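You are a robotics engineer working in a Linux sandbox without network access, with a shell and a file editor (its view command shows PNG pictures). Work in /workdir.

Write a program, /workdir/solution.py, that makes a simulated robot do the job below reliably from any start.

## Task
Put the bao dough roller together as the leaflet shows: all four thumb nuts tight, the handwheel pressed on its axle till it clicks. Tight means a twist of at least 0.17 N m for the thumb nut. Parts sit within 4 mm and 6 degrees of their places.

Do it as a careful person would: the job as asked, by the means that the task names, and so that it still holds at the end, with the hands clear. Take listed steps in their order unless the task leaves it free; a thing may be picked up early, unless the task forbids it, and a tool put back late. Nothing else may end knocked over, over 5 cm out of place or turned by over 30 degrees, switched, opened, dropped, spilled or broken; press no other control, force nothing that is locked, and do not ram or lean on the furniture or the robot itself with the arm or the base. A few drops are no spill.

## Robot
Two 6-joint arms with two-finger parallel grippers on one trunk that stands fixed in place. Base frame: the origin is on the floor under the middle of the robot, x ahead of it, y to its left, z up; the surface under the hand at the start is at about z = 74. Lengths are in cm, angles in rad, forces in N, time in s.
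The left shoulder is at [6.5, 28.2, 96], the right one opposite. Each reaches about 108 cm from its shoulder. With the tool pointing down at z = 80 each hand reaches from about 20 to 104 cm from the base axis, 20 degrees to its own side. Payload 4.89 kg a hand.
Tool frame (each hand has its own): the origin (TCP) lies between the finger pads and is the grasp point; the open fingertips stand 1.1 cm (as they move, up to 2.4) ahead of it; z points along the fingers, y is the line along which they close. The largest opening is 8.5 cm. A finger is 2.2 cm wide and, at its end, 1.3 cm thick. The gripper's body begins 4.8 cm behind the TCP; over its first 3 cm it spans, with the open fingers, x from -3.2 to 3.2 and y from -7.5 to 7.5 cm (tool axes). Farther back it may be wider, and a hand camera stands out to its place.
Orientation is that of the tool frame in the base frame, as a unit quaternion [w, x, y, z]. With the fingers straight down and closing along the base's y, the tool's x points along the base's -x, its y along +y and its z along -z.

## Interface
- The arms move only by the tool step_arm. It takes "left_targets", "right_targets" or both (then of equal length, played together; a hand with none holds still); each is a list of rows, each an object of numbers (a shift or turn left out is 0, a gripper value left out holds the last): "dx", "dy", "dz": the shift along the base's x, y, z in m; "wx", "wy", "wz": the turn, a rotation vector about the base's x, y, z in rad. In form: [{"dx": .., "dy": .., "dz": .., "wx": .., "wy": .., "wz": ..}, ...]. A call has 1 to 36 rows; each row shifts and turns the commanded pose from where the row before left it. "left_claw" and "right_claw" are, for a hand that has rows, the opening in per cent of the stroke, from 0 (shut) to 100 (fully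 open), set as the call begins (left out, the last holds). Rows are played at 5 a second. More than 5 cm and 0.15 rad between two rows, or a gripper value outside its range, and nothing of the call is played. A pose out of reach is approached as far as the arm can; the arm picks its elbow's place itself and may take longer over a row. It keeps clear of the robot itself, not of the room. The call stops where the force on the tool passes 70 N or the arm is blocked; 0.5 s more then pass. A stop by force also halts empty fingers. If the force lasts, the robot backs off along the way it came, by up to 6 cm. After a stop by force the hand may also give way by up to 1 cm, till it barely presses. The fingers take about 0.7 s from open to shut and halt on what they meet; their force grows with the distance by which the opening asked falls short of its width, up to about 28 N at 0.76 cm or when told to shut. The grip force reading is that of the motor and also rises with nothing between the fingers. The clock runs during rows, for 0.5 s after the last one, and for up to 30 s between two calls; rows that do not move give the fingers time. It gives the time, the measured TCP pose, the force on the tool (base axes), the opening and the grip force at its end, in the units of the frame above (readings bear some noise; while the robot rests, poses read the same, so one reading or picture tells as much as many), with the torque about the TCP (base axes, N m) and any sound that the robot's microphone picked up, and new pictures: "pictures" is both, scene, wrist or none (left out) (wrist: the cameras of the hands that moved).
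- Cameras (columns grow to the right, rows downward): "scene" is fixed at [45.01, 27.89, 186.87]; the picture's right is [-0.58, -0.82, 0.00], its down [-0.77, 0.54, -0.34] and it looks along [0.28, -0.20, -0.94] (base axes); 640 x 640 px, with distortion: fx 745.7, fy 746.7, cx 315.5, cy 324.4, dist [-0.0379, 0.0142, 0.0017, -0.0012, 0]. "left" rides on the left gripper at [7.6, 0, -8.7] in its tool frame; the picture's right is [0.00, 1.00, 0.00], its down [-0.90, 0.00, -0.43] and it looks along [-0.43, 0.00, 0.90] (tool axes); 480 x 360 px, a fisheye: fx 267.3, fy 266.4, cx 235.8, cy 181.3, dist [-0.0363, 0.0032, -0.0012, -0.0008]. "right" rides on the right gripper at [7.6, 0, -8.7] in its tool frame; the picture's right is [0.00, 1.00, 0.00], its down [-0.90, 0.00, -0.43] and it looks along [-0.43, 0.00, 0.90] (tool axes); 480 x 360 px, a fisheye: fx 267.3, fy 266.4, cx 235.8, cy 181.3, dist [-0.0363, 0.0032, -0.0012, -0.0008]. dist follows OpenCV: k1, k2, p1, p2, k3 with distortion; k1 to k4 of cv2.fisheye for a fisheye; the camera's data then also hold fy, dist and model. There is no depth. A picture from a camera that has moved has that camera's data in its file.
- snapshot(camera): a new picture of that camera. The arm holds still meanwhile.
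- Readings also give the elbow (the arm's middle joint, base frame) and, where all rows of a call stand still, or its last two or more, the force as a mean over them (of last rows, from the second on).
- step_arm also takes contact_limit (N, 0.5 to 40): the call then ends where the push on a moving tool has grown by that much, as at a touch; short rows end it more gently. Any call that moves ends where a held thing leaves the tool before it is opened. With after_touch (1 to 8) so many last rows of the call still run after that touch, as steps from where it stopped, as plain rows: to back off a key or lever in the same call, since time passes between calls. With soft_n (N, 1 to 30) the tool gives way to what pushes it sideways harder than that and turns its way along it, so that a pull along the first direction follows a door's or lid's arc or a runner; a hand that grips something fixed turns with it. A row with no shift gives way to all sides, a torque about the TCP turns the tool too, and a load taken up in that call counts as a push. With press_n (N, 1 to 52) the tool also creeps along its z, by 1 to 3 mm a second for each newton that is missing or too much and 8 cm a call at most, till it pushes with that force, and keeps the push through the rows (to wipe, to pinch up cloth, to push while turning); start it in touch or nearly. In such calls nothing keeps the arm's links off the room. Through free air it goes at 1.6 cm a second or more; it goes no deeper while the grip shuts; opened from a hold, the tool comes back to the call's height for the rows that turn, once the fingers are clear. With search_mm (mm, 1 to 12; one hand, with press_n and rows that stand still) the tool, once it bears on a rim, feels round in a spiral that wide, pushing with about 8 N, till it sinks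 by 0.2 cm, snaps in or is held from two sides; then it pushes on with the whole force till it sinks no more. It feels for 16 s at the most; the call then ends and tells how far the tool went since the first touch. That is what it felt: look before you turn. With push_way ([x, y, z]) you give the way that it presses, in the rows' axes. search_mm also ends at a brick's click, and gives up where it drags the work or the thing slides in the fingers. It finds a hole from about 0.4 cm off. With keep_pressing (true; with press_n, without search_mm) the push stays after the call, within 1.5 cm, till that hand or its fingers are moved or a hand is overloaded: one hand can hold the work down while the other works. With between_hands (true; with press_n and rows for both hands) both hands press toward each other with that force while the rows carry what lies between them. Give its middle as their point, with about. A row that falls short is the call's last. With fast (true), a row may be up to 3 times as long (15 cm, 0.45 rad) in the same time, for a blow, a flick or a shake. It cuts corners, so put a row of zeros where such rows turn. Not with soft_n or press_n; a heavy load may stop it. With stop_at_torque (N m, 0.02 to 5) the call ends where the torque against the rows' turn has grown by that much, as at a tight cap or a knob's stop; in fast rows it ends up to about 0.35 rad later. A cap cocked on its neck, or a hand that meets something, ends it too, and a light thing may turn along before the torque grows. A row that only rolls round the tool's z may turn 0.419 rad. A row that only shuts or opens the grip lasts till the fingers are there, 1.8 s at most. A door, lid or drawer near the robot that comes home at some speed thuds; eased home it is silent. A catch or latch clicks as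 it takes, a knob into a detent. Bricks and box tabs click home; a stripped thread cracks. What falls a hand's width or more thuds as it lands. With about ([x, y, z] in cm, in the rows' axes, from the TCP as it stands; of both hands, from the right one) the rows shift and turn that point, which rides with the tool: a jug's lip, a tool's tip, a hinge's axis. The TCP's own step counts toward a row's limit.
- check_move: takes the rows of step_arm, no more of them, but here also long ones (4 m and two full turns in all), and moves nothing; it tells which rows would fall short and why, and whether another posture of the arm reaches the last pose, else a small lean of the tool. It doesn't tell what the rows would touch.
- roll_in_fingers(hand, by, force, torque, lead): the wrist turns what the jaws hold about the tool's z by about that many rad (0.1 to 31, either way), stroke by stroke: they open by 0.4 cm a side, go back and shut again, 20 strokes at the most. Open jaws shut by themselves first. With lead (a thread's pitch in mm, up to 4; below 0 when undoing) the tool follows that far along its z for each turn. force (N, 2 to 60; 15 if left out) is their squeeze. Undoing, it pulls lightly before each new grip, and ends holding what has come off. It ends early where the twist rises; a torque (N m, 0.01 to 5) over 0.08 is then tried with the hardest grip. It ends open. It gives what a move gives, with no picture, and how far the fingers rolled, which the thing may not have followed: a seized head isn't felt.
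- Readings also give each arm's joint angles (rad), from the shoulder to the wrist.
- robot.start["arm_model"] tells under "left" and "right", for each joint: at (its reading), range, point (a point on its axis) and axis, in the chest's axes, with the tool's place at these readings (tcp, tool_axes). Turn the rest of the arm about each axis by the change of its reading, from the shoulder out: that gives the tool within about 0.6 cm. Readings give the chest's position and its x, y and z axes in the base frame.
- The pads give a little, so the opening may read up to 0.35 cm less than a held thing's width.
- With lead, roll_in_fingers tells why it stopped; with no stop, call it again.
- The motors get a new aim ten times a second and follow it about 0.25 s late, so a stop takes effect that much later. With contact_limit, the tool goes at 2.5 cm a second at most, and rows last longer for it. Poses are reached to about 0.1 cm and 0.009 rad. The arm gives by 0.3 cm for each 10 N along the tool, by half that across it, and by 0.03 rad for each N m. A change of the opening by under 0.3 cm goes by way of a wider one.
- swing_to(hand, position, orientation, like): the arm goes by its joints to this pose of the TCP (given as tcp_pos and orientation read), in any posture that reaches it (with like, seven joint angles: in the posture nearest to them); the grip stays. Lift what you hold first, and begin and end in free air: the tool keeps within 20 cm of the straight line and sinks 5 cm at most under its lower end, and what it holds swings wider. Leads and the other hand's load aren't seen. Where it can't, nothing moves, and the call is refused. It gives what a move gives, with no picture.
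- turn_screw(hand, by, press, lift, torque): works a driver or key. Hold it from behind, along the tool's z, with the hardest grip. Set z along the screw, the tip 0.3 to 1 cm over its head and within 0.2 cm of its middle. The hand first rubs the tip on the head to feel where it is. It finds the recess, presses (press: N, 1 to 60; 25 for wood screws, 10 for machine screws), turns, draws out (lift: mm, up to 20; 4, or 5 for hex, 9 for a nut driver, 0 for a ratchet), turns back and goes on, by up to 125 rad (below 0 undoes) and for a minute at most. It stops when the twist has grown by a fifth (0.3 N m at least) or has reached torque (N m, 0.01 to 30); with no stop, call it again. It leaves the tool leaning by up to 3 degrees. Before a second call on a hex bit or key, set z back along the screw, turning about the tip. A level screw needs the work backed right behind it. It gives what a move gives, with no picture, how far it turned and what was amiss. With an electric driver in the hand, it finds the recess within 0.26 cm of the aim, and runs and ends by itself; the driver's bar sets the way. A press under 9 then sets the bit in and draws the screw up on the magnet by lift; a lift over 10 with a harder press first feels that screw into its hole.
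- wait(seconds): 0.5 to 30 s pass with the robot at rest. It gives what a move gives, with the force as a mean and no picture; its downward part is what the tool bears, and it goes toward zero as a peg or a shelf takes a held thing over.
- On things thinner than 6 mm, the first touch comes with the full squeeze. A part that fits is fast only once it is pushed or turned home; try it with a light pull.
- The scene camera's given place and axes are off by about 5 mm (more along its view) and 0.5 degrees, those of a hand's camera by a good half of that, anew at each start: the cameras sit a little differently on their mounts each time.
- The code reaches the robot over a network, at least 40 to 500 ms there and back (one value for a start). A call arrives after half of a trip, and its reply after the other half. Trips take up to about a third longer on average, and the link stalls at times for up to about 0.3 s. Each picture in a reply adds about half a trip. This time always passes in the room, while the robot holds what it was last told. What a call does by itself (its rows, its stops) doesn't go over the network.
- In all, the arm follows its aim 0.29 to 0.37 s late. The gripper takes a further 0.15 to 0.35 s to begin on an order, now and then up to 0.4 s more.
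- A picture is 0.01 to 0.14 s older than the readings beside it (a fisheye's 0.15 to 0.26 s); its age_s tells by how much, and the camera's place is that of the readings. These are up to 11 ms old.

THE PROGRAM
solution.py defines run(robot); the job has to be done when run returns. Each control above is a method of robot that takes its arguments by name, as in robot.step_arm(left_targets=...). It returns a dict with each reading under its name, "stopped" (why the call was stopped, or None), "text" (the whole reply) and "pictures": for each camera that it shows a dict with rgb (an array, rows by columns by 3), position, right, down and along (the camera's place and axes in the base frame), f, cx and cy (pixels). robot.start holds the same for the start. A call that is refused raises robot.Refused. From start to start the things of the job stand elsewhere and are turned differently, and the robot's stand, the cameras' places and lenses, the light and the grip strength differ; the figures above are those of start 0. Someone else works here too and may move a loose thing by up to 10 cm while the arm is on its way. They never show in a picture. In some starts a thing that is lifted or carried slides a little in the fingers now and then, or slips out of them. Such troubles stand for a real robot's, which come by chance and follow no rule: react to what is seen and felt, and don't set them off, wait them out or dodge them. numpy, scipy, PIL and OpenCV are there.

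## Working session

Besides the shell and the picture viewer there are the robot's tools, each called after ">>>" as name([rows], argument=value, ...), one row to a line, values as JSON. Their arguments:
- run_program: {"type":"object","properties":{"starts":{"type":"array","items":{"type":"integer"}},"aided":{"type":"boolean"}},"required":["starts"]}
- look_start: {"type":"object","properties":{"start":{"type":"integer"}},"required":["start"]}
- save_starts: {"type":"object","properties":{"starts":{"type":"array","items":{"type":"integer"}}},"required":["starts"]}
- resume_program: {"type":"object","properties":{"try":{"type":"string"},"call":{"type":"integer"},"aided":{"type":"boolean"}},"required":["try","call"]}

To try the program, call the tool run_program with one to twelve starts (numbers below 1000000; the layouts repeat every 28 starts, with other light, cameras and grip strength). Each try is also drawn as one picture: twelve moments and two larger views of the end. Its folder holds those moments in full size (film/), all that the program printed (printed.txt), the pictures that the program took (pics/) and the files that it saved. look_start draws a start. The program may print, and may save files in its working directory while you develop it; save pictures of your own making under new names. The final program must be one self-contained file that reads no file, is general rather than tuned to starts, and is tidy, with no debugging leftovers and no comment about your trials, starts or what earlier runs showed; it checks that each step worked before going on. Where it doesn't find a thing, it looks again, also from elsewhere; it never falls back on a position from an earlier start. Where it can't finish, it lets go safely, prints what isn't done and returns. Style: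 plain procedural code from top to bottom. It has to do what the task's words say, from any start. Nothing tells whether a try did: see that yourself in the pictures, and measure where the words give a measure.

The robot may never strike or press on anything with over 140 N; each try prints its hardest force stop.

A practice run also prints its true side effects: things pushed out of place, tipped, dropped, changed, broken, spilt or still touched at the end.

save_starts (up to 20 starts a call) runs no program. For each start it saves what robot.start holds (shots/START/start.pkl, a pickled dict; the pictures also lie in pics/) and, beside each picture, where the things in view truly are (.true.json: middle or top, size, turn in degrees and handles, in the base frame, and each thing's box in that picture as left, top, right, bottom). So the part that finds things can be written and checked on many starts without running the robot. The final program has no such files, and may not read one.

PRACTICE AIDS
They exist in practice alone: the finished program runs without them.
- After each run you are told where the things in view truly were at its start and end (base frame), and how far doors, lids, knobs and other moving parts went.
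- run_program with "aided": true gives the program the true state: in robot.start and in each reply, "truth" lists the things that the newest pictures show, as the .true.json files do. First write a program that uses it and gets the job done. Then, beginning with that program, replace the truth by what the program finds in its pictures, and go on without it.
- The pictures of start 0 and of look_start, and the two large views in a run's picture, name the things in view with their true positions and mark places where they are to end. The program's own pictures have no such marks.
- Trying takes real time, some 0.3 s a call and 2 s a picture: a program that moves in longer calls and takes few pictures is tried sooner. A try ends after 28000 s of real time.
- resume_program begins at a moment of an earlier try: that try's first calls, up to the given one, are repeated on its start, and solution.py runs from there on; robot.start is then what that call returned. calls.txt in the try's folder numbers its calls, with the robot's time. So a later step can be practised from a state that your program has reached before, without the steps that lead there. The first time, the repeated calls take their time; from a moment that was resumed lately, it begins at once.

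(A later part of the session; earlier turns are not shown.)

```bash
cd /workdir; cat src/c_vision.py src/c2_find.py
```

```text
# ---------------------------------------------------------------- pictures

def make_view(picture, tool_pose, mount, gap):
    """A hand camera's picture with the camera's pose and with what the fingers leave clear of it."""
    view = {"image": cv2.GaussianBlur(picture["rgb"].astype(np.float32), (0, 0), 0.6),
            "focal": np.array([picture["f"], picture["fy"]]), "centre": np.array([picture["cx"], picture["cy"]]),
            "dist": picture["dist"], "pose": tool_pose @ mount, "tool": tool_pose, "fingers": blinds(gap)}
    view["rgb"] = picture["rgb"]  #dev
    height, width = view["image"].shape[:2]
    clear = in_picture(view, np.stack(np.meshgrid(np.arange(width), np.arange(height)), -1)).astype(np.uint8)
    for centre, half, _ in view["fingers"]:
        rim = carry(tool_pose, rims((centre, half + 0.15, None), 1.0)[:, :3])
        cv2.fillConvexPoly(clear, cv2.convexHull(project(view, rim).astype(np.int32)), 0)
    view["clear"], view["unexplained"] = clear, np.ones_like(clear)
    pixels = view["image"][clear > 0][::7]
    view["table colour"] = np.median(pixels[np.ptp(pixels, axis=1) < 0.3 * pixels.max(1)], axis=0)
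    return view


def project(view, points):
    """Pixels of base-frame points in a hand camera's fisheye picture."""
    p = (points - view["pose"][:3, 3]) @ view["pose"][:3, :3]
    radius = np.hypot(p[..., 0], p[..., 1]) + 1e-9
    angle = np.minimum(np.arctan2(radius, p[..., 2]), 1.4)
    bent = angle * np.polyval([*view["dist"][::-1], 1], angle ** 2) / radius
    return p[..., :2] * bent[..., None] * view["focal"] + view["centre"]


def sample(image, pixels):
    """The image at pixels of the shape (rows, columns, 2)."""
    return cv2.remap(image, pixels.astype(np.float32), None, cv2.INTER_LINEAR, borderMode=cv2.BORDER_REPLICATE)


def in_picture(view, pixels):
    height, width = view["image"].shape[:2]
    inside = (pixels > 4).all(-1) & (pixels < [width - 5, height - 5]).all(-1)
    return inside & (length(pixels - view["centre"]) < view["focal"][0])


def in_sight(view, points, others):
    """Which points lie in the picture, behind neither the fingers nor the other things."""
    eye = view["pose"][:3, 3]
    pixels = project(view, points)
    seen = in_picture(view, pixels)
    seen[seen] = view["unexplained"][tuple(pixels[seen].round().astype(int).T[::-1])] > 0
    for solids, pose, grow in [(view["fingers"], view["tool"], 0.08)] + [(t["solids"], t["pose"], 0) for t in others]:
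        back = inv(pose)
        seen &= ~hidden(solids, carry(back, points), carry(back, eye), grow)
    return seen


def visible_edges(view, shape, pose, others):
    """The shape's edge samples that the view should show, without creases that are round or crowd a contour."""
    eye = carry(inv(pose), view["pose"][:3, 3])
    edges = outline(shape, eye)
    edges = edges[~hidden(shape["solids"], edges[:, :3], eye)]
    edges = edges[in_sight(view, carry(pose, edges[:, :3]), others)]
    points = edges[:, :3]
    crease = edges[:, 6] > 0
    crease &= hidden(shape["solids"], points, points + 0.4 * unit(points - eye), -0.005)
    pixels = project(view, carry(pose, points))
    along = unit(project(view, carry(pose, points + 0.01 * edges[:, 3:6])) - pixels)
    crowded = ((length(pixels[crease, None] - pixels[~crease]) < 4.5)
               & (np.abs(along[crease] @ along[~crease].T) > 0.9)).any(1)
    return np.delete(edges, np.flatnonzero(crease)[crowded | (edges[crease, 6] > 1)], 0)


def without(things, view):
    """The view with the edges of these things, and all that is printed on the leaflet, ruled out."""
    unexplained = np.ones_like(view["clear"])
    for thing in things:
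        edges = visible_edges(view, thing, thing["pose"], ())
        ends = [project(view, carry(thing["pose"], edges[:, :3] + s * edges[:, 3:6])) for s in (-0.15, 0.15)]
        cv2.polylines(unexplained, list(np.stack(ends, 1).round().astype(np.int32)), False, 0, 3)
        if thing["name"] == "leaflet":
            rim = project(view, corners("leaflet", thing["pose"]))
            cv2.fillConvexPoly(unexplained, cv2.convexHull(rim.astype(np.int32)), 0)
            cv2.polylines(unexplained, [cv2.convexHull(rim.astype(np.int32))], True, 0, 30)
    return {**view, "unexplained": unexplained}


def edge_profiles(view, edges, pose, reach):
    """Look across each edge sample, up to reach pixels, for the picture's edges.

    Gives the samples' points, how their pixel moves across the edge with the point,
    and for each half pixel across the contrast of an edge that lies there, and its exact offset.
    """
    points = carry(pose, edges[:, :3])
    pixels = project(view, points)
    slope = np.stack([project(view, points + 0.01 * a) - pixels for a in (X, Y, Z)], -1) / 0.01
    along = unit(np.einsum("nij,nj->ni", slope, edges[:, 3:6] @ pose[:3, :3].T))
    across = along[:, ::-1] * [1, -1]
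    steps = np.arange(-reach - 0.5, reach + 0.6, 0.5)
    probe = pixels[:, None] + steps[:, None] * across[:, None]
    change = [sum(sample(view["image"], probe + s * along[:, None] + d * across[:, None]) for s in (-1, 0, 1))
              for d in (-0.6, 0.6)]
    contrast = length(change[1] - change[0]) / (change[0].mean((1, 2))[:, None] + 90)
    before, top, after = contrast[:, :-2], contrast[:, 1:-1], contrast[:, 2:]
    offsets = steps[1:-1] + 0.25 * np.clip((after - before) / (2 * top - before - after + 1e-9), -1, 1)
    return points, np.einsum("ni,nij->nj", across, slope), top * ((top >= before) & (top > after)), offsets


def strength_of(contrast):
    return np.clip((contrast - 0.02) / 0.06, 0, 1)


def match_edges(view, edges, pose, reach):
    """As edge_profiles, but with only the likeliest edge of each sample: its offset and its strength from 0 to 1."""
    points, slope, contrast, offsets = edge_profiles(view, edges, pose, reach)
    best = np.arange(len(points)), (contrast * np.exp(-(offsets / reach) ** 2)).argmax(1)
    return points, slope, offsets[best], strength_of(contrast[best])


def leverage(pose, points, slope):
    """How the matched edges move in the picture as the pose shifts along and turns about its own axes."""
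    slope = slope @ pose[:3, :3]
    return np.hstack([slope, np.cross(carry(inv(pose), points), slope)])


def solve(J, offset, strength, reach, stiffness, moved):
    """The step that best explains the offsets, wrong matches aside, and the share of edges that it explains."""
    step = np.zeros(J.shape[1])
    for _ in range(4):
        weighted = J.T * strength / (1 + ((offset - J @ step) / (0.25 * reach)) ** 2) ** 2 / reach
        step = np.linalg.solve(weighted @ J + np.diag(stiffness), weighted @ offset - stiffness * moved)
    return step, float(np.mean(strength * np.exp(-(offset - J @ step) ** 2)))


def scan(J, contrast, leeway):
    """Of many steps within the leeway, the one that puts most edge samples on edges."""
    merit = strength_of(contrast) + np.minimum(contrast, 0.3)
    middle, rows = merit.shape[1] // 2, np.arange(len(J))
    merit = np.max([np.roll(merit, k, 1) * np.exp(-(k / 3) ** 2) for k in range(-4, 5)], 0)
    merit[:, [0, -1]] = 0
    draws = np.random.default_rng(0).normal(size=(3, 1500, 6))
    best = np.zeros((1, 6))
    for draw, spread in zip(draws, (1, 0.25, 0.1)):
        tried = np.vstack([best, best[np.arange(len(draw)) % len(best)] + spread * draw])
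        cells = np.clip(2 * (tried * leeway) @ J.T + middle + 0.5, 0, 2 * middle).astype(int)
        best = tried[np.argsort(0.01 * length(tried * (leeway > 1e-4)) ** 2 - merit[rows, cells].mean(1))[:30]]
    return best[0] * leeway


def fit(shape, pose, views, leeway, others=(), axes=None):
    """Move the pose till the shape's edges lie on those of the pictures.

    leeway: how far it may move along and about each of the axes (a frame; level and at its origin if left out).
    Gives the pose and the share of its edges that were found.
    """
    start = shift(pose[:3, 3]) if axes is None else axes
    frame, own, leeway = start, inv(start) @ pose, np.array(leeway) + 1e-5
    for k, reach in enumerate((30, 4, 3, 2, 2, 2)):
        pose = frame @ own
        if k < 2:
            edges = [visible_edges(view, shape, pose, others) for view in views]
        if sum(len(e) for e in edges) < 12:
            return pose, 0.0
        if k == 0:
            every = sum(len(e) for e in edges) // 500 + 1
            found = [edge_profiles(view, e[::every], pose, reach) for view, e in zip(views, edges) if len(e)]
            points, slope, contrast, _ = map(np.concatenate, zip(*found))
            step = scan(leverage(frame, points, slope), contrast, leeway)
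        else:
            found = [match_edges(view, e, pose, reach) for view, e in zip(views, edges) if len(e)]
            points, slope, offset, strength = map(np.concatenate, zip(*found))
            moved = inv(start) @ frame
            step, support = solve(leverage(frame, points, slope), offset, strength, reach, leeway ** -2,
                                  np.r_[moved[:3, 3], rotvec(moved)])
        frame = frame @ nudge(step)
    return frame @ own, support


def calibrate(views, base):
    """Fit the base's pose and the camera's true place on its mount to views from all sides."""
    shape, correction = SHAPES["base"], np.eye(4)
    stiffness = 1 / np.array([3, 3, 1e-3, 1e-5, 1e-5, 0.2] + [0.4] * 3 + [0.006] * 3) ** 2
    for reach in (14, 14, 10, 10, 7, 7, 5, 4, 3, 3, 2, 2, 2):
        found = []
        for view in views:
            view = {**view, "pose": view["pose"] @ correction}
            edges = visible_edges(view, shape, base, ())
            if len(edges):
                points, slope, offset, strength = match_edges(view, edges, base, reach)
                J = [leverage(pose, points, sign * slope) for pose, sign in ((base, 1), (view["pose"], -1))]
                found.append((np.hstack(J), offset, strength))
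        J, offset, strength = map(np.concatenate, zip(*found))
        moved = np.r_[np.zeros(6), correction[:3, 3], rotvec(correction)]
        step, support = solve(J, offset, strength, reach, stiffness, moved)
        base, correction = base @ nudge(step[:6]), correction @ nudge(step[6:])
    return base, correction, support


# ---------------------------------------------------------------- finding things on the table

CELL, LEVEL, MARGIN = 0.25, 0.7, 13
LOW_CORNER, HIGH_CORNER = np.array([54.0, -55.0]), np.array([112.0, 55.0])
ON_TABLE = (0.35, 0.35, 0, 0, 0, 0.06)
TUMBLED = (0.4, 0.4, 0.4, 0.1, 0.1, 0.08)
COLOURS = ("red", "blue", "gold", "wood", "dark", "pale", "grey")


def colour_maps(image, table_colour):
    """How much each pixel is of each of the COLOURS, from 0 to 1; the table counts as grey."""
    red, green, blue = np.moveaxis(np.log((image + 6) / (table_colour + 6)), -1, 0)
    warm, yellow, light = red - green, green - blue, (red + green + blue) / 3
    plain = 1 - (np.hypot(warm, yellow) - 0.15) / 0.15
    maps = [(warm - 0.35) / 0.25,
            (blue - red - 0.3) / 0.25,
            np.minimum((yellow - 0.3) / 0.25, (0.7 - warm) / 0.2),
            np.minimum((yellow - 0.15) / 0.15, (0.6 - warm) / 0.2),
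            np.minimum((-light - 0.35) / 0.35, plain + 1),
            np.minimum((light + 0.15) / 0.3, plain),
            np.minimum((light + 0.9) / 0.3, plain)]
    return np.clip(np.stack(maps, -1), 0, 1).astype(np.float32)


def plan_view(views, low, high, height):
    """The plane at this height from above, averaged over the views: edges by 8 directions, then COLOURS; 0 to 250."""
    xs, ys = (np.arange(low[k], high[k], CELL) for k in (0, 1))
    points = np.stack(np.broadcast_arrays(xs[:, None], ys, TABLE + height), -1)
    total = np.zeros((len(xs), len(ys), 8 + len(COLOURS)), np.float32)
    weights = np.full((len(xs), len(ys), 1), 0.02, np.float32)
    angles = np.arange(8, dtype=np.float32) * np.pi / 4
    for view in views:
        pixels = project(view, points).astype(np.float32)
        steep = np.clip(unit(view["pose"][:3, 3] - points)[..., 2:], 0, 1).astype(np.float32)
        weight = sample(view["clear"] * view["unexplained"], pixels)[..., None] * steep ** 4
        image = sample(view["image"], pixels)
        gx, gy = (cv2.Sobel(image, -1, *d) / (4 * image.mean(-1, keepdims=True) + 120) for d in ((0, 1), (1, 0)))
        a, b = (gx * gx - gy * gy).sum(-1, keepdims=True), (2 * gx * gy).sum(-1, keepdims=True)
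        size = np.hypot(a, b) + 1e-9
        aligned = np.maximum((a * np.cos(angles) + b * np.sin(angles)) / size, 0) ** 2
        edges = cv2.dilate(aligned * np.clip((np.sqrt(size) - 0.03) / 0.12, 0, 1), np.ones((3, 3)))
        total += weight * np.dstack([edges, colour_maps(image, view["table colour"])])
        weights += weight
    return (250 * total / weights).astype(np.uint8)


def stencil(shape, lie, top):
    """Level edges of a shape that lies on the table in this way, and some points of its upper and lower sides."""
    back = inv(lie)
    eye = carry(back, 1000 * Z)
    edges = outline(shape, eye)
    edges = edges[~hidden(shape["solids"], edges[:, :3] + 0.5 * back[:3, 2], eye, 0.03)]
    points, along = carry(lie, edges[:, :3]), edges[:, 3:6] @ lie[:3, :3].T
    keep = np.flatnonzero((np.abs(along[:, 2]) < 0.5) & (points[:, 2] < top))
    keep = keep[::len(keep) // 120 + 1]
    span = length(points[keep, :2]).max(initial=1)
    grid = np.linspace(-span, span, 48)
    columns = np.stack(np.meshgrid(grid, grid, np.arange(top, 0, -0.15), indexing="ij"), -1)
    inside = distance(shape["solids"], carry(back, columns)) < 0.05
    covered = inside.any(-1) & ~inside[..., 0]
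    inner = cv2.erode(covered.astype(np.uint8), np.ones((3, 3)))[covered]
    some = np.argsort(np.random.default_rng(0).random(len(inner)) - inner)[:24]
    columns, inside, rows = columns[covered][some], inside[covered][some], np.arange(len(some))
    upper, lower = columns[rows, inside.argmax(-1)], columns[rows, -1 - inside[:, ::-1].argmax(-1)]
    return points[keep], np.arctan2(along[keep, 0], -along[keep, 1]), upper, lower, span


def gap_to(things, points):
    """Each point's distance from the nearest of the things."""
    gaps = [distance(t["solids"], carry(inv(t["pose"]), points)) for t in things]
    return np.min([np.full(len(points), 99.0)] + gaps, 0)


def search_area(views, low, high, beneath=()):
    """Plan views of a part of the table at all heights, and the heights of the things that something may lie on."""
    low, high = np.maximum(low, LOW_CORNER), np.minimum(high, HIGH_CORNER)
    views, corner = [without(beneath, view) for view in views], np.array([*low - MARGIN, TABLE])
    outlines = [carry(t["pose"], rims(solid)[:, :3]) - corner for t in beneath for solid in t["solids"]]
    top = 7.5 + STUD_TOP * bool(beneath)
    maps = np.stack([plan_view(views, low - MARGIN, high + MARGIN, height) for height in np.arange(0, top, LEVEL)])
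    ground = np.zeros(maps.shape[1:3], np.float32)
    for points in sorted(outlines, key=lambda points: points[:, 2].max()):
        hull = cv2.convexHull((points[:, 1::-1] / CELL).round().astype(np.int32))
        cv2.fillConvexPoly(ground, hull, min(points[:, 2].max(), STUD_TOP))
    spots = np.stack(np.meshgrid(*(np.arange(low[k], high[k], 2 * CELL) for k in (0, 1)), TABLE), -1).reshape(-1, 3)
    return {"views": views, "corner": corner, "maps": maps, "ground": ground, "spots": spots}


def share_of(colour, area, points):
    """How much these points of the area are of this colour."""
    rows, columns, levels = ((points - area["corner"]) / [CELL, CELL, LEVEL]).round().astype(int).T
    return area["maps"][levels, rows, columns, 8 + COLOURS.index(colour)].mean() / 250


def candidates(shape, lie, yaws, area, spots, count):
    """The likeliest scores and poses of the shape at these spots of the area, turned by up to yaws."""
    points, normals, upper, lower, span = stencil(shape, lie, min(12.4, LEVEL * len(area["maps"]) - 1))
    maps, n = area["maps"], len(upper)
    if n < 4 or len(points) < 8:
        return []
    points = np.vstack([upper, points])
    _, rows, columns, channels = maps.shape
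    starts = ((spots - area["corner"])[:, :2] / CELL).round().astype(int) @ [columns, 1]
    levels = (points[:, 2] / LEVEL).round().astype(int)
    best = np.zeros((len(spots), 3))
    for yaw in np.linspace(-yaws, yaws, int(yaws * (3.2 * min(span, 12) + 2.5)) + 1):
        cells = (carry(turn(yaw * Z), points)[:, :2] / CELL).round().astype(int) @ [columns, 1]
        channel = np.r_[[8 + COLOURS.index(shape["colour"])] * n, ((normals + yaw) * 8 / np.pi).round().astype(int) % 8]
        index = (levels * rows * columns + cells) * channels + channel
        rest = np.zeros(len(spots))
        if area["ground"].any():
            rest = (area["ground"].take(starts[:, None] + cells[:n], mode="clip") - lower[:, 2]).max(1).clip(0)
        at = (starts + (rest / LEVEL).round().astype(int) * rows * columns)[:, None] * channels
        colour = maps.take(at + index[:n], mode="clip").mean(1) / 250
        likely = np.flatnonzero(colour > 0.3)
        score = colour[likely] * maps.take(at[likely] + index[n:], mode="clip").mean(1) / 250
        better = score > best[likely, 0]
        best[likely[better]] = np.c_[score, rest[likely], np.full(len(likely), yaw)][better]
    found = []
    while len(found) < count and best[:, 0].max(initial=0) > 0.1:
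        k = best[:, 0].argmax()
        score, rest, yaw = best[k]
        found.append((score, shift(spots[k] + rest * Z) @ turn(yaw * Z) @ lie))
        best[length(spots - spots[k]) < 1.2] = 0
    return found


def likeliest(name, poses, views, leeway, others):
    """Fit the thing from each of the poses. Gives the result that explains most edges, and its share of edges found."""
    results = []
    for pose in poses:
        pose, support = fit(SHAPES[name], pose, views, leeway, others, shift(middle(name, pose)))
        points = corners(name, pose) + 0.25 * Z
        if points[:, 2].min() < TABLE - 0.2 or np.mean(gap_to(others, points) == 0) > 0.25:
            support = 0
        count = sum(len(visible_edges(view, SHAPES[name], pose, others)) for view in views)
        results.append(((support - 0.35) * count, pose, support))
        dev.log("      tried", name, middle(name, pose), pose[2, :3], round(support, 2), count, round(results[-1][0]), level=2)  #dev
    return max(results, key=lambda result: result[0])[1:]


def crank_turns(name, pose):
    """The pose, and for the handwheel the same with its crank anywhere round."""
    return [pose @ turn(k * np.pi / 6 * Z) for k in range(12 if name == "handwheel" else 1)]


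def find(name, area, taken, lies=None, yaws=None):
    """The upright thing of this name that fits the area's pictures best, apart from the taken things, or None."""
    shape, best, merit = SHAPES[name], None, 0
    spots = area["spots"][gap_to(taken, area["spots"] + 0.4 * Z) > 0.6]
    yaws = yaws or (np.pi if name in ("handwheel", "steel roller") else np.pi / 2)
    for lie in lies or upright_lies(name):
        for score, pose in candidates(shape, lie, yaws, area, spots, 4):
            pose, support = fit(shape, pose, area["views"], ON_TABLE, taken)
            dev.log("    candidate", name, pose[:2, 3], round(score, 2), round(support, 2), level=2)  #dev
            if support > 0.42 and support * score > merit:
                best, merit = pose, support * score
    if best is None:
        return None
    return thing_at(name, likeliest(name, crank_turns(name, best), area["views"], ON_TABLE, taken)[0])


def find_fallen(name, area, taken, guesses):
    """The part of this name in whatever way it lies in the area or at one of the guesses, or None."""
    views = area["views"]
    found = [c for lie in fallen_lies(name) for c in candidates(SHAPES[name], lie, np.pi, area, area["spots"], 2)]
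    poses = guesses + [pose for _, pose in sorted(found, key=lambda c: -c[0])[:30]]
    if not poses:
        return None
    pose = likeliest(name, poses, views, TUMBLED, taken)[0]
    centre = shift(middle(name, np.eye(4)))
    flips = [pose @ centre @ turn(np.pi * axis) @ inv(centre) for axis in (X, Y, Z)]
    flips = [flip for flip in flips if flip[2, 2] > min(lie[2, 2] for lie in fallen_lies(name)) - 0.1]
    pose, support = likeliest(name, crank_turns(name, pose) + flips, views, TUMBLED, taken)
    dev.log("    fallen", name, middle(name, pose), "up", pose[2, :3], round(support, 2), dev.err(thing_at(name, pose)))  #dev
    if corners(name, pose)[:, 2].min() < TABLE + 0.3:
        pose = shift(*middle(name, pose)[:2], TABLE) @ grounded(name, pose)
    for lie in upright_lies(name):
        level = shift(*pose[:2, 3], TABLE) @ turn(np.arctan2(pose[1, 0], pose[0, 0]) * Z) @ lie
        if np.abs(corners(name, pose) - corners(name, level))[:, 2].max() < 0.33:
            pose = fit(SHAPES[name], level, views, ON_TABLE, taken)[0]
            break
    return thing_at(name, pose) if support > 0.47 else None
```

```bash
cd /workdir; cat src/d_motion.py src/e_plan.py
```

```text
# ---------------------------------------------------------------- moving

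SIDE = {"left": 1, "right": -1}
DOWN = turn(np.pi * Y)
state = {}


class Trouble(Exception):
    """A step did not work."""


def order(control, **arguments):
    try:
        state["reading"] = getattr(state["robot"], control)(**arguments)
    except state["robot"].Refused as refusal:
        raise Trouble(f"{control} was refused: {refusal}")
    dev.n += 1  #dev
    state["clicked"] |= any(sound in str(state["reading"].get("heard")) for sound in ("snap", "click"))
    return state["reading"]


def tool(hand, reading=None):
    reading = reading or state["reading"]
    w, *xyz = reading[hand + "_orientation"]
    return shift(reading[hand + "_tcp_pos"]) @ turn(Rotation.from_quat([*xyz, w]).as_rotvec())


def finger_gap(hand):
    return state["reading"][hand + "_finger_gap"]


def hand_pose(position, yaw=0.0, lean=(0, 0, 0)):
    """Fingers down, turned about the vertical by yaw and then by the level rotation vector lean."""
    return shift(position) @ turn(lean) @ turn(yaw * Z) @ DOWN


def yaw_and_lean(pose):
    lean = unit(np.array([pose[1, 2], -pose[0, 2], 0])) * tilt_of(-pose[2, 2])
    upright = turn(-lean) @ pose
    return np.arctan2(-upright[0, 1], upright[1, 1]), lean


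def spare_reach(hand, pose):
    """How far the arm is from fully stretched at this pose; below 0 where it cannot take the pose."""
    wrist = pose[:3, 3] - 24.2 * pose[:3, 2] - [6, 42 * SIDE[hand], 96]
    out = np.hypot(*wrist[:2])
    if not 28 < out < 93:
        return -1.0
    heading = np.arctan2(wrist[1], wrist[0]) + SIDE[hand] * np.arcsin(13.4 / out)
    across = np.array([-np.sin(heading), np.cos(heading), 0])
    yaw = yaw_and_lean(pose)[0]
    if abs(yaw - heading) > 2.75 or abs(yaw) > 3.0 or abs(across @ pose[:3, 2]) > 0.93:
        return -1.0
    forearm_end = wrist + 13.4 * SIDE[hand] * across - 10 * unit(np.cross(pose[:3, 2], across))
    return 81.7 - length(forearm_end) if 96 + forearm_end[2] > TABLE + 11 else -1.0


def way(a, b, step):
    """Poses from a to b, a row apart, that turn the wrist the way its range allows."""
    start, end = (np.hstack([pose[:3, 3], *yaw_and_lean(pose)]) for pose in (a, b))
    change = end - start
    n = int(max(length(change[:3]) / step, (abs(change[3]) + length(change[4:])) / 0.14)) + 1
    return [hand_pose(q[:3], q[3], q[4:]) for q in np.linspace(start, end, n + 1)[1:]]


def move(hand, *poses, step=4.0, gap=None, rest=0, gain=0.5, **options):
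    """Lead the hand through the poses, then keep it still for rest rows. Gives why it stopped early, or None.

    The share gain of what the arm misses its aim by is made up for in the next move.
    """
    path = [state["aim"][hand]]
    for pose in poses:
        path += way(path[-1], pose, step)
    path += path[-1:] * rest
    if gap is not None:
        options[hand + "_claw"] = float(np.clip(100 * gap / 8.5, 0, 100))
    pictures = options.pop("pictures", "none")
    while len(path) > 1:
        rows = [dict(zip(("dx", "dy", "dz", "wx", "wy", "wz"),
                         np.r_[(b[:3, 3] - a[:3, 3]) / 100, rotvec(b @ inv(a))].round(6).tolist()))
                for a, b in zip(path[:36], path[1:])]
        path = path[len(rows):]
        reading = order("step_arm", **{hand + "_targets": rows}, **options,
                        pictures=pictures if len(path) == 1 else "none")
        miss = inv(path[0]) @ tool(hand)
        if reading["stopped"] or length(miss[:3, 3]) > 1.0:
            dev.log("    STOP", miss[:3, 3], reading[hand + "_force"], reading[hand + "_moment"], finger_gap(hand), " | ".join(l for l in reading["text"].splitlines() if not l.startswith(("chest", "left", "right", "truth", "t:")))[:200])  #dev
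            state["aim"][hand] = tool(hand)
            return reading["stopped"] or "out of reach"
        state["aim"][hand] = path[0] @ nudge(gain * np.r_[miss[:3, 3], rotvec(miss)])
    return None


# ---------------------------------------------------------------- choosing how to hold and carry

QUARTER = np.pi / 2
HIGH = TABLE + STUD_TOP + 7.0
LOW = TABLE + 2.5
DESCENT = (0, 1.5, 3, 4.5, 6)
TILTED = [DOWN @ turn(side * X) @ turn(tilt * Y) for side in (0, -0.6, 0.6)
          for tilt in np.radians(sorted(np.arange(-67.5, 68, 7.5), key=abs))]

# Where the fingers may close on each part: the point between them, the closing line's turn from the part's y,
# the width, the height that the fingertips keep, and how much worse this hold is than the best.
ROLLER_HOLDS = [((0, v, 1.8), QUARTER, 3.6, floor, cost)
                for v, floor, cost in ((0, 0.8, 0), (0, 1.25, 1), (-2.2, 0.8, 2), (2.2, 0.8, 2))]
HOLDS = {
    "dough tray": [((0, 0, 1.7), QUARTER, 6.6, 1.0, 0)] + [((0, v, 1.5), 0, 0.3, 0.8, 2) for v in (-5.4, 5.4)],
    "feed shelf": [((u, v, 1.3), 0, 0.3, 0.52, 0) for u in (-1.7, 1.7) for v in (-5.85, 5.85)]
    + [((0, v, 1.0), QUARTER, 7.2, 0.15, 2) for v in (-5.5, 5.5)],
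    "brass block": [((0, 0, 2.0), 0, 1.6, 1.3, 0), ((0, 0, 1.8), QUARTER, 6.6, 0.6, 2)],
    "white block": [((0, 0, 3.0), 0, 1.6, 2.3, 0), ((0, 0, 2.8), QUARTER, 6.6, 1.6, 2)],
    "black block": [((0, 0, 1.9), 0, 1.6, 1.3, 0), ((0, 0, 1.6), QUARTER, 6.6, 0.5, 2)],
    "wooden roller": ROLLER_HOLDS + [((0, v, 1.8), QUARTER, 1.0, 0.8, 3) for v in (-7.4, 7.4)],
    "steel roller": ROLLER_HOLDS,
    "finger guard": [((0, 0, 1.3), QUARTER, 1.4, 0.6, 0), ((0, 0, 1.3), 0, 5.0, 0.6, 1)],
    "thumb nut": [((0, 0, 0.8), yaw, 2.2, 0.2, 0) for yaw in np.arange(6) * np.pi / 6],
    "handwheel": [((0, 0, 1.1), yaw, 5.6, 0.15, 0) for yaw in np.arange(6) * np.pi / 6],
}

# More holds for parts that have fallen over: the point, the turn that takes the part's y to the closing line, the width.
ALONG_X, ALONG_Y, ALONG_Z = QUARTER * Z, 0 * Z, QUARTER * X
ROUGH_HOLDS = {
    "dough tray": [((0, v, 1.2), ALONG_X, 6.6) for v in (-4, 4)] + [((u, 0, 1.1), ALONG_Z, 2.2) for u in (-2.8, 2.8)],
    "feed shelf": [((0, v, 0.5), ALONG_X, 7.2) for v in (-5.2, 0, 5.2)] + [((u, 0, 0.2), ALONG_Z, 0.4) for u in (-3, 3)],
    "finger guard": [((0, v, 0.2), ALONG_X, 6.6) for v in (-6, 0, 6)]
    + [((u, v, 0.2), ALONG_Z, 0.4) for u, v in ((-2.8, 0), (2.8, 0), (0, -7.5), (0, 7.5))],
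    **{name: [((0, 0, tall / 2), ALONG_X, 6.6)] + [((u, 0, tall / 2), *across) for u in (-1.6, 1.6)
                                                   for across in ((ALONG_Y, 1.6), (ALONG_Z, tall))]
       for name, tall in (("brass block", 2.6), ("white block", 4.0), ("black block", 2.4))},
}


def lifted(pose, by):
    return shift(0, 0, by) @ pose


def aloft(pose):
    """The pose raised till the hand passes over everything."""
    return lifted(pose, max(0, HIGH + 12 * max(0, 0.7 + pose[2, 2]) - pose[2, 3]))


def others(thing):
    return [t for t in state["things"] if t is not thing]


def within_reach(hand, pose):
    return spare_reach(hand, pose) > 1.2 and spare_reach(hand, aloft(pose)) > 1.2


def has_room(pose, gap, things, need, heights=(0,)):
    """Whether the hand, at these heights over the pose, keeps that far from the things, and clear of the table."""
    solids, own = hand_shape(gap)
    if (carry(pose, own)[:, 2] - TABLE < np.where(own[:, 2] < -3, need, 0.1)).any():
        return False
    for thing in sorted(things, key=lambda t: length(t["pose"][:3, 3] - pose[:3, 3])):
        if gap_to([thing], pose[None, :3, 3])[0] < 16:
            for height in heights:
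                at = inv(thing["pose"]) @ lifted(pose, height)
                if (distance(thing["solids"], carry(at, own)).min() < need
                        or distance(solids, carry(inv(at), thing["edges"][:, :3])).min() < need):
                    return False
    return True


@cache
def grips(name):
    """All ways to hold a part: the tool's pose in the part's frame, the width and a cost."""
    found = []
    for point, yaw, width, floor, cost in HOLDS[name]:
        for tilt in np.radians([0, -8, 8, -15, 15, -22, 22, -30, 30, -38, 38]):
            depth = (point[2] - floor - 1.1 * abs(np.sin(tilt))) / np.cos(tilt)
            for flip in (0, np.pi):
                pose = hand_pose(point, yaw + flip) @ turn(tilt * Y) @ shift(0, 0, depth - tip_length(width))
                found.append({"pose": pose, "width": width, "tilt": abs(tilt), "cost": cost + 4 * abs(tilt)})
    return found


@cache
def rough_grips(name):
    """Ways to hold a fallen part from any side, as in grips."""
    holds = [(point, yaw * Z, width) for point, yaw, width, _, _ in HOLDS[name]] + ROUGH_HOLDS.get(name, [])
    depths = [(1.2, 0), (0.7, 0.5), (0.35, 1)] + [(-0.1, 2.5)] * (name in ROUGH_HOLDS)
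    tilts = [turn(tilt * Y) @ turn(flip * Z) for tilt in np.radians(np.arange(0, 360, 7.5)) for flip in (0, np.pi)]
    return [{"pose": shift(point) @ turn(across) @ tilt @ shift(0, 0, depth - tip_length(width)),
             "width": width, "cost": cost}
            for (point, across, width), tilt, (depth, cost) in product(holds, tilts, depths)]


def awkward(hand, pose):
    """A cost for a wrist turned far round, for reaching across and for a stretched arm."""
    return (0.1 * yaw_and_lean(pose)[0] ** 2 - 0.01 * SIDE[hand] * pose[1, 3]
            + 0.1 * max(0, 4 - spare_reach(hand, aloft(pose))))


def opening(pose, width, things):
    """The widest of some openings that leaves the fingers room to come down to this pose, or None."""
    for spare, need in ((1.8, 0.5), (1.2, 0.4), (0.7, 0.3)):
        gap = min(width + spare, 8.5)
        if has_room(pose, gap, things, need, DESCENT):
            return gap
    return None


def release_height(thing, seat, grip, most):
    """How far over its seat the thing must be let go so that the hand keeps clear, or None if over most."""
    for height in np.arange(0, most + 0.01, 0.2):
        if has_room(lifted(seat @ grip["pose"], height), min(grip["width"] + 0.5, 8.5), others(thing), 0.12):
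            return height
    return None


def endings(thing, step):
    """The hands and grips that can put the thing into its seat, each with its handiest seat."""
    found = []
    for hand in SIDE:
        for grip in filter(step["suits"], grips(thing["name"])):
            seats = [seat for seat in step["seats"] if within_reach(hand, seat @ grip["pose"])]
            for seat in sorted(seats, key=lambda seat: awkward(hand, seat @ grip["pose"])):
                drop = release_height(thing, seat, grip, step["drop"])
                if drop is not None:
                    found.append({**step, "hand": hand, "grip": grip, "seat": seat, "drop": drop,
                                  "cost": grip["cost"] + awkward(hand, seat @ grip["pose"])})
                    break
    return found


def takes(pose, plans, things):
    """Those of the plans that can take up a part at this pose, the best first, with the fingers' opening."""
    plans = [plan for plan in plans if within_reach(plan["hand"], pose @ plan["grip"]["pose"])]
    for plan in sorted(plans, key=lambda plan: plan["cost"] + awkward(plan["hand"], pose @ plan["grip"]["pose"])):
        gap = opening(pose @ plan["grip"]["pose"], plan["grip"]["width"], things)
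        if gap is not None:
            yield {**plan, "gap": gap}


def any_grip(thing, hands=SIDE):
    return [{"hand": hand, "grip": grip, "cost": grip["cost"]} for hand in hands for grip in grips(thing["name"])]


def free_places(things):
    places = np.array([(x, y, TABLE) for x in range(61, 92, 2) for y in range(-44, 45, 2)], float)
    return places[gap_to(things, places + 0.5 * Z) > 3]


def plan_halfway(thing, finishes, coming):
    """A plan that takes the thing to a free spot from which one of the finishes can take it on, or None.

    coming: things that will be in the way by then.
    """
    base, rest = state["base"], others(thing) + coming
    starts = [plan for hand in SIDE for plan in islice(takes(thing["pose"], any_grip(thing, [hand]), others(thing)), 6)]
    starts.sort(key=lambda plan: plan["cost"])
    places = sorted(free_places(rest), key=lambda p: length(p - base[:3, 3]) + 0.3 * length(p - thing["pose"][:3, 3]))
    spots = [shift(place) @ turn(k * np.pi / 4 * Z) for place in places for k in range(8)]

    @cache
    def serves(k, clear):
        return (gap_to(rest, carry(spots[k], thing["edges"][::3, :3])).min() > clear
                and any(takes(spots[k], finishes, rest)))

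    for clear, plan in product((2.5, 1.2), starts):
        for k, spot in enumerate(spots):
            pose = spot @ plan["grip"]["pose"]
            if (within_reach(plan["hand"], pose) and serves(k, clear)
                    and has_room(pose, plan["gap"], rest, 0.3 * clear, DESCENT)):
                return {**plan, "seat": spot}
    return None


def most_upright(name, grip):
    """The cost of the best lie in which this grip can put a part down with the hand clear of the table, and that lie."""
    def cost(lie):
        lands_upright = (np.abs(lie[2, :2]) * size[2] < 0.65 * size[:2] * lie[2, 2]).all()
        return 2.5 * tilt_of(lie[2, 2]) + 4 * (not lands_upright)

    size = np.ptp(SHAPES[name]["frame"], axis=0)
    lies = [tilted @ inv(grip["pose"]) for tilted in TILTED]
    for lie in sorted(lies, key=cost):
        lie = grounded(name, lie)
        if has_room(lifted(lie @ grip["pose"], TABLE - 0.05), grip["width"], [], 0.7):
            return cost(lie), lie
    return np.inf, None


def plan_righting(thing):
    """A plan that takes a fallen part to a free spot and turns it upright, or as far that way as it goes, or None.

    While another part is missing, that one may lie underneath, so the spot must be a new one.
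    """
    def wrist_is_clear(pose):
        wrist = carry(pose, [(0, 0, -17), (0, 0, -24.2)])
        return gap_to(rest, wrist).min() > 7 and (abs(wrist[0, 1]) < 48 or wrist[0, 2] > TABLE + 15)

    rest, plans = others(thing), []
    for grip in rough_grips(thing["name"]):
        pose = thing["pose"] @ grip["pose"]
        if pose[2, 2] < -0.6 and has_room(pose, grip["width"] + 0.3, [thing], 0.05) and wrist_is_clear(pose):
            cost, lie = most_upright(thing["name"], grip)
            cost += grip["cost"] + tilt_of(-pose[2, 2])
            plans += [{"hand": hand, "grip": grip, "lie": lie, "cost": cost} for hand in SIDE if lie is not None]
    avoid = rest + [thing] * bool(missing())
    places = free_places(avoid)
    room = np.min([gap_to(avoid, places + 0.5 * Z), places[:, 0] - LOW_CORNER[0], 50 - np.abs(places[:, 1])], 0)
    places = places[np.argsort(0.05 * length(places - thing["pose"][:3, 3]) - np.minimum(room, 11))[:80]]
    for plan in takes(thing["pose"], plans, state["things"]):
        for place, k in product(places, range(8)):
            spot = shift(place) @ turn(k * np.pi / 4 * Z) @ plan["lie"]
            pose = spot @ plan["grip"]["pose"]
            if (within_reach(plan["hand"], pose) and wrist_is_clear(pose)
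                    and gap_to(avoid, corners(thing["name"], spot)).min() > 1.5
                    and has_room(pose, plan["gap"], rest, 0.5, DESCENT)):
                return {**plan, "seat": spot}
    return None


def steps(base):
    """The leaflet's steps, each with the part and its seats.

    entry: the height over the seat at which the part first meets something; drop: how far it may be left to slide home;
    play: the step by which to feel round where it catches; snug: how high it may seem to stand when it is home;
    suits: which grips can put it in.
    """
    def sure(grip):
        return grip["cost"] - 4 * grip["tilt"] < 1.5

    def upright(grip):
        return grip["cost"] == 0

    def slanting(grip):
        return grip["tilt"] > 0.5 and abs(grip["pose"][1, 1]) > 0.99 and grip["pose"][0, 2] > 0

    def step(name, place, entry, yaws=(0, np.pi), drop=0.0, play=0.05, snug=0.3, suits=sure):
        return {"name": name, "seats": [base @ place @ turn(yaw * Z) for yaw in yaws], "entry": entry,
                "drop": drop, "play": play, "snug": snug, "suits": suits}

    def blocks(name, z, drop):
        return [step(name, shift(0, v, z), STUD_TOP - z, drop=drop, snug=0.45, suits=upright) for v in (7, -7)]

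    return [step("dough tray", shift(7.48, 0, 0.8), 0.7, play=0.13, snug=0.22, suits=None),
            step("feed shelf", shift(-7.1, 0, 4.6), 1.3, play=0.07),
            *blocks("brass block", 0.8, 3.2),
            step("wooden roller", shift(0, 0, 1.6), 1.8, play=0.1, snug=0.35),
            *blocks("white block", 3.4, 0.6),
            step("steel roller", shift(0, 0, 5.6), 1.8, yaws=[0], play=0.1, snug=0.35),
            *blocks("black block", 7.4, 1.2),
            step("finger guard", shift(0, 0, 9.8), STUD_TOP - 9.8, snug=0.13),
            *[step("thumb nut", shift(u, v, 10.2), STUD_TOP - 10.2, yaws=np.arange(12) * np.pi / 6, suits=upright)
              for u, v in STUDS],
            step("handwheel", shift(0, -9.3, 7.4) @ turn(QUARTER * X) @ turn(-QUARTER * Z), 1.3, yaws=[0], play=0.1,
                 suits=slanting)]
```

```bash
cd /workdir; cat src/f_look.py
```

```text
# ---------------------------------------------------------------- looking round

PARTS = (["finger guard", "feed shelf", "dough tray", "handwheel", "wooden roller", "steel roller"]
         + ["brass block", "white block", "black block"] * 2 + ["thumb nut"] * 4)


def go(hand, *poses, **options):
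    stopped = move(hand, *poses, **options)
    if stopped:
        raise Trouble(f"the {hand} hand was stopped: {stopped}")


def travel(hand, pose, **options):
    """Up, across above everything, and down to the pose."""
    go(hand, aloft(state["aim"][hand]), aloft(pose), pose, **options)


def view_of(hand, reading):
    return make_view(reading["pictures"][hand], tool(hand, reading), state["mount"][hand], reading[hand + "_finger_gap"])


def look(hand, *poses, **options):
    go(hand, *poses, rest=2, pictures="wrist", **options)
    return view_of(hand, state["reading"])


def park(hand):
    parked = hand_pose((54, 44 * SIDE[hand], 102))
    if length(tool(hand)[:3, 3] - parked[:3, 3]) > 1:
        travel(hand, parked)


def use(hand):
    park("left" if hand == "right" else "right")


def sweep(yaw):
    """Each hand pictures its half of the table. Gives (hand, reading) for each picture."""
    shots = []
    for hand, side in SIDE.items():
        use(hand)
        for x, y, lean in ((68, 38, 0), (88, 37, 0.2), (86, 12, 0.2), (68, 12, 0)):
            travel(hand, hand_pose((x, y * side, 97), yaw * side, -lean * Y), gap=8.5, rest=2, pictures="wrist")
            shots.append((hand, state["reading"]))
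    return shots


def views_of(shots):
    return [view_of(*shot) for shot in shots]


def views_round(spot, near):
    """Views of a spot from three sides, from this near if there is room."""
    hand, views = "left" if spot[1] > 0 else "right", []
    use(hand)
    for yaw in (-1.9, 0, 1.9):
        for far, lean in product(range(near, 24, 3), (0, 0.2, 0.4, 0.6)):
            pose = hand_pose(spot, yaw, -lean * Y) @ shift(4, 0, -far)
            if pose[2, 3] > TABLE + 8 and within_reach(hand, pose) and has_room(pose, 8.5, state["things"], 2, DESCENT):
                travel(hand, pose, gap=8.5, rest=2, pictures="wrist")
                views.append(view_of(hand, state["reading"]))
                break
    return views


def find_base():
    """Find the roller's base and calibrate each hand's camera on it. Gives the pictures of the table."""
    shots = []
    for yaw in (0, 1.2, -1.2):
        shots += sweep(yaw)
        base = find("base", search_area(views_of(shots), LOW_CORNER, HIGH_CORNER), [], yaws=0.6)
        if base:
            break
    else:
        raise Trouble("the roller's base is not to be seen")
    for hand in ("right", "left"):
        use(hand)
        views, side = views_of(shot for shot in shots if shot[0] == hand), SIDE[hand]
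        for dx, dy, yaw, tilt in ((0, 0, QUARTER * side, 0.1), (-2, 0, 0, 0), (0, 3 * side, -QUARTER * side, -0.2)):
            views.append(look(hand, hand_pose(base["pose"][:3, 3] + [dx, dy, 16], yaw) @ turn(tilt * Y)))
        base["pose"], correction, support = calibrate(views, base["pose"])
        dev.log("calibrated", hand, base["pose"][:2, 3], rotvec(base["pose"]), correction[:3, 3], support)  #dev
        if support < 0.5:
            raise Trouble("the roller's base is not to be made out")
        state["mount"][hand] = state["mount"][hand] @ correction
    state["base"] = base["pose"]
    state["things"].append(base)
    return shots


def find_stands(area):
    """Find the leaflet, which stands behind the base, and the rest that the rollers lie on."""
    things, off = state["things"], area["spots"] - state["base"][:3, 3]
    behind = {**area, "spots": area["spots"][(off[:, 0] > 14) & (np.abs(off[:, 1]) < 25)]}
    leaflet = find("leaflet", behind, things, [turn(-np.pi / 3 * Y)], 0.3)
    things += [leaflet] * bool(leaflet)
    rest = find("full rest", area, things)
    dev.log("stands", bool(leaflet), bool(rest))  #dev
    if rest:
        wooden_top = line((-3.3, -5, 4.1), (-3.3, 5, 4.1))[:, :3]
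        dev.log("wood", [share_of("wood", area, carry(rest["pose"] @ turn(a * Z), wooden_top)) for a in (0, np.pi)])  #dev
        pose = max((rest["pose"] @ turn(yaw * Z) for yaw in (0, np.pi)),
                   key=lambda pose: share_of("wood", area, carry(pose, wooden_top)))
        things += [thing_at("rest", pose), thing_at("wooden roller", pose @ shift(-3.3, 0, 0.5)),
                   thing_at("steel roller", pose @ shift(3.3, 0, 0.5))]


def loose(name=None):
    return [t for t in state["things"] if t["name"] in PARTS and not t["fitted"] and name in (None, t["name"])]


def missing():
    names = [t["name"] for t in state["things"]]
    return [name for k, name in enumerate(PARTS) if names.count(name) <= PARTS[:k].count(name)]


def still_there(thing, views):
    pose, support = fit(thing, thing["pose"], views, ON_TABLE, others(thing))
    dev.log("    stock", thing["name"], round(support, 2), level=1 + (support > 0.55))  #dev
    there = support > (0.36 if "roller" in thing["name"] else 0.5)
    if there:
        thing["pose"] = pose
    return there


def take_stock():
    """Find the base and all that lies on the table, if need be with more pictures from elsewhere."""
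    views = views_of(find_base())
    area = search_area(views, LOW_CORNER, HIGH_CORNER)
    find_stands(area)
    for yaw in (1.2, -1.2, None):
        for name in missing():
            thing = find(name, area, state["things"])
            state["things"] += [thing] * bool(thing)
            dev.log("found", name, *([thing["pose"][:3, 3], dev.err(thing)] if thing else [None]))  #dev
        if yaw and missing():
            views += views_of(sweep(yaw))
            area = search_area(views, LOW_CORNER, HIGH_CORNER)


def hunt(name, last):
    """Look for a part round the pose that it last had, first from afar and then closely."""
    guesses = [lifted(last, -fall) for fall in np.arange(0, last[2, 3] - TABLE + 0.4, 0.8)]
    spot, views = np.array([*middle(name, last)[:2], TABLE + 2]), []
    for reach, near in ((14, 16), (3, 9)):
        views += views_round(spot, near)
        dev.keep_hunt(name, last, guesses, spot, reach, views)  #dev
        area = search_area(views, spot[:2] - reach, spot[:2] + reach, state["things"])
        thing = find_fallen(name, area, state["things"], guesses)
        if not thing:
            return
        guesses, spot = [thing["pose"]], middle(name, thing["pose"])
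    dev.overlay(views[-1], thing, thing["pose"], "hunt")  #dev
    state["things"].append(thing)


def look_again():
    """Check all loose parts, and search for those that have moved: round their last places, then everywhere."""
    views = views_of(sweep(0))
    gone = [thing for thing in loose() if thing["disturbed"] or not still_there(thing, views)]
    for thing in gone:
        state["things"] = others(thing)
    for thing in gone:
        hunt(thing["name"], thing["pose"])
    for yaw in (1.2, -1.2):
        if missing():
            views += views_of(sweep(yaw))
        for name in missing():
            area = search_area(views, LOW_CORNER, HIGH_CORNER)
            area["spots"] = area["spots"][gap_to(state["things"], area["spots"] + 0.4 * Z) > 0.3]
            thing = find_fallen(name, area, state["things"], [])
            if thing:
                hunt(name, thing["pose"])
```

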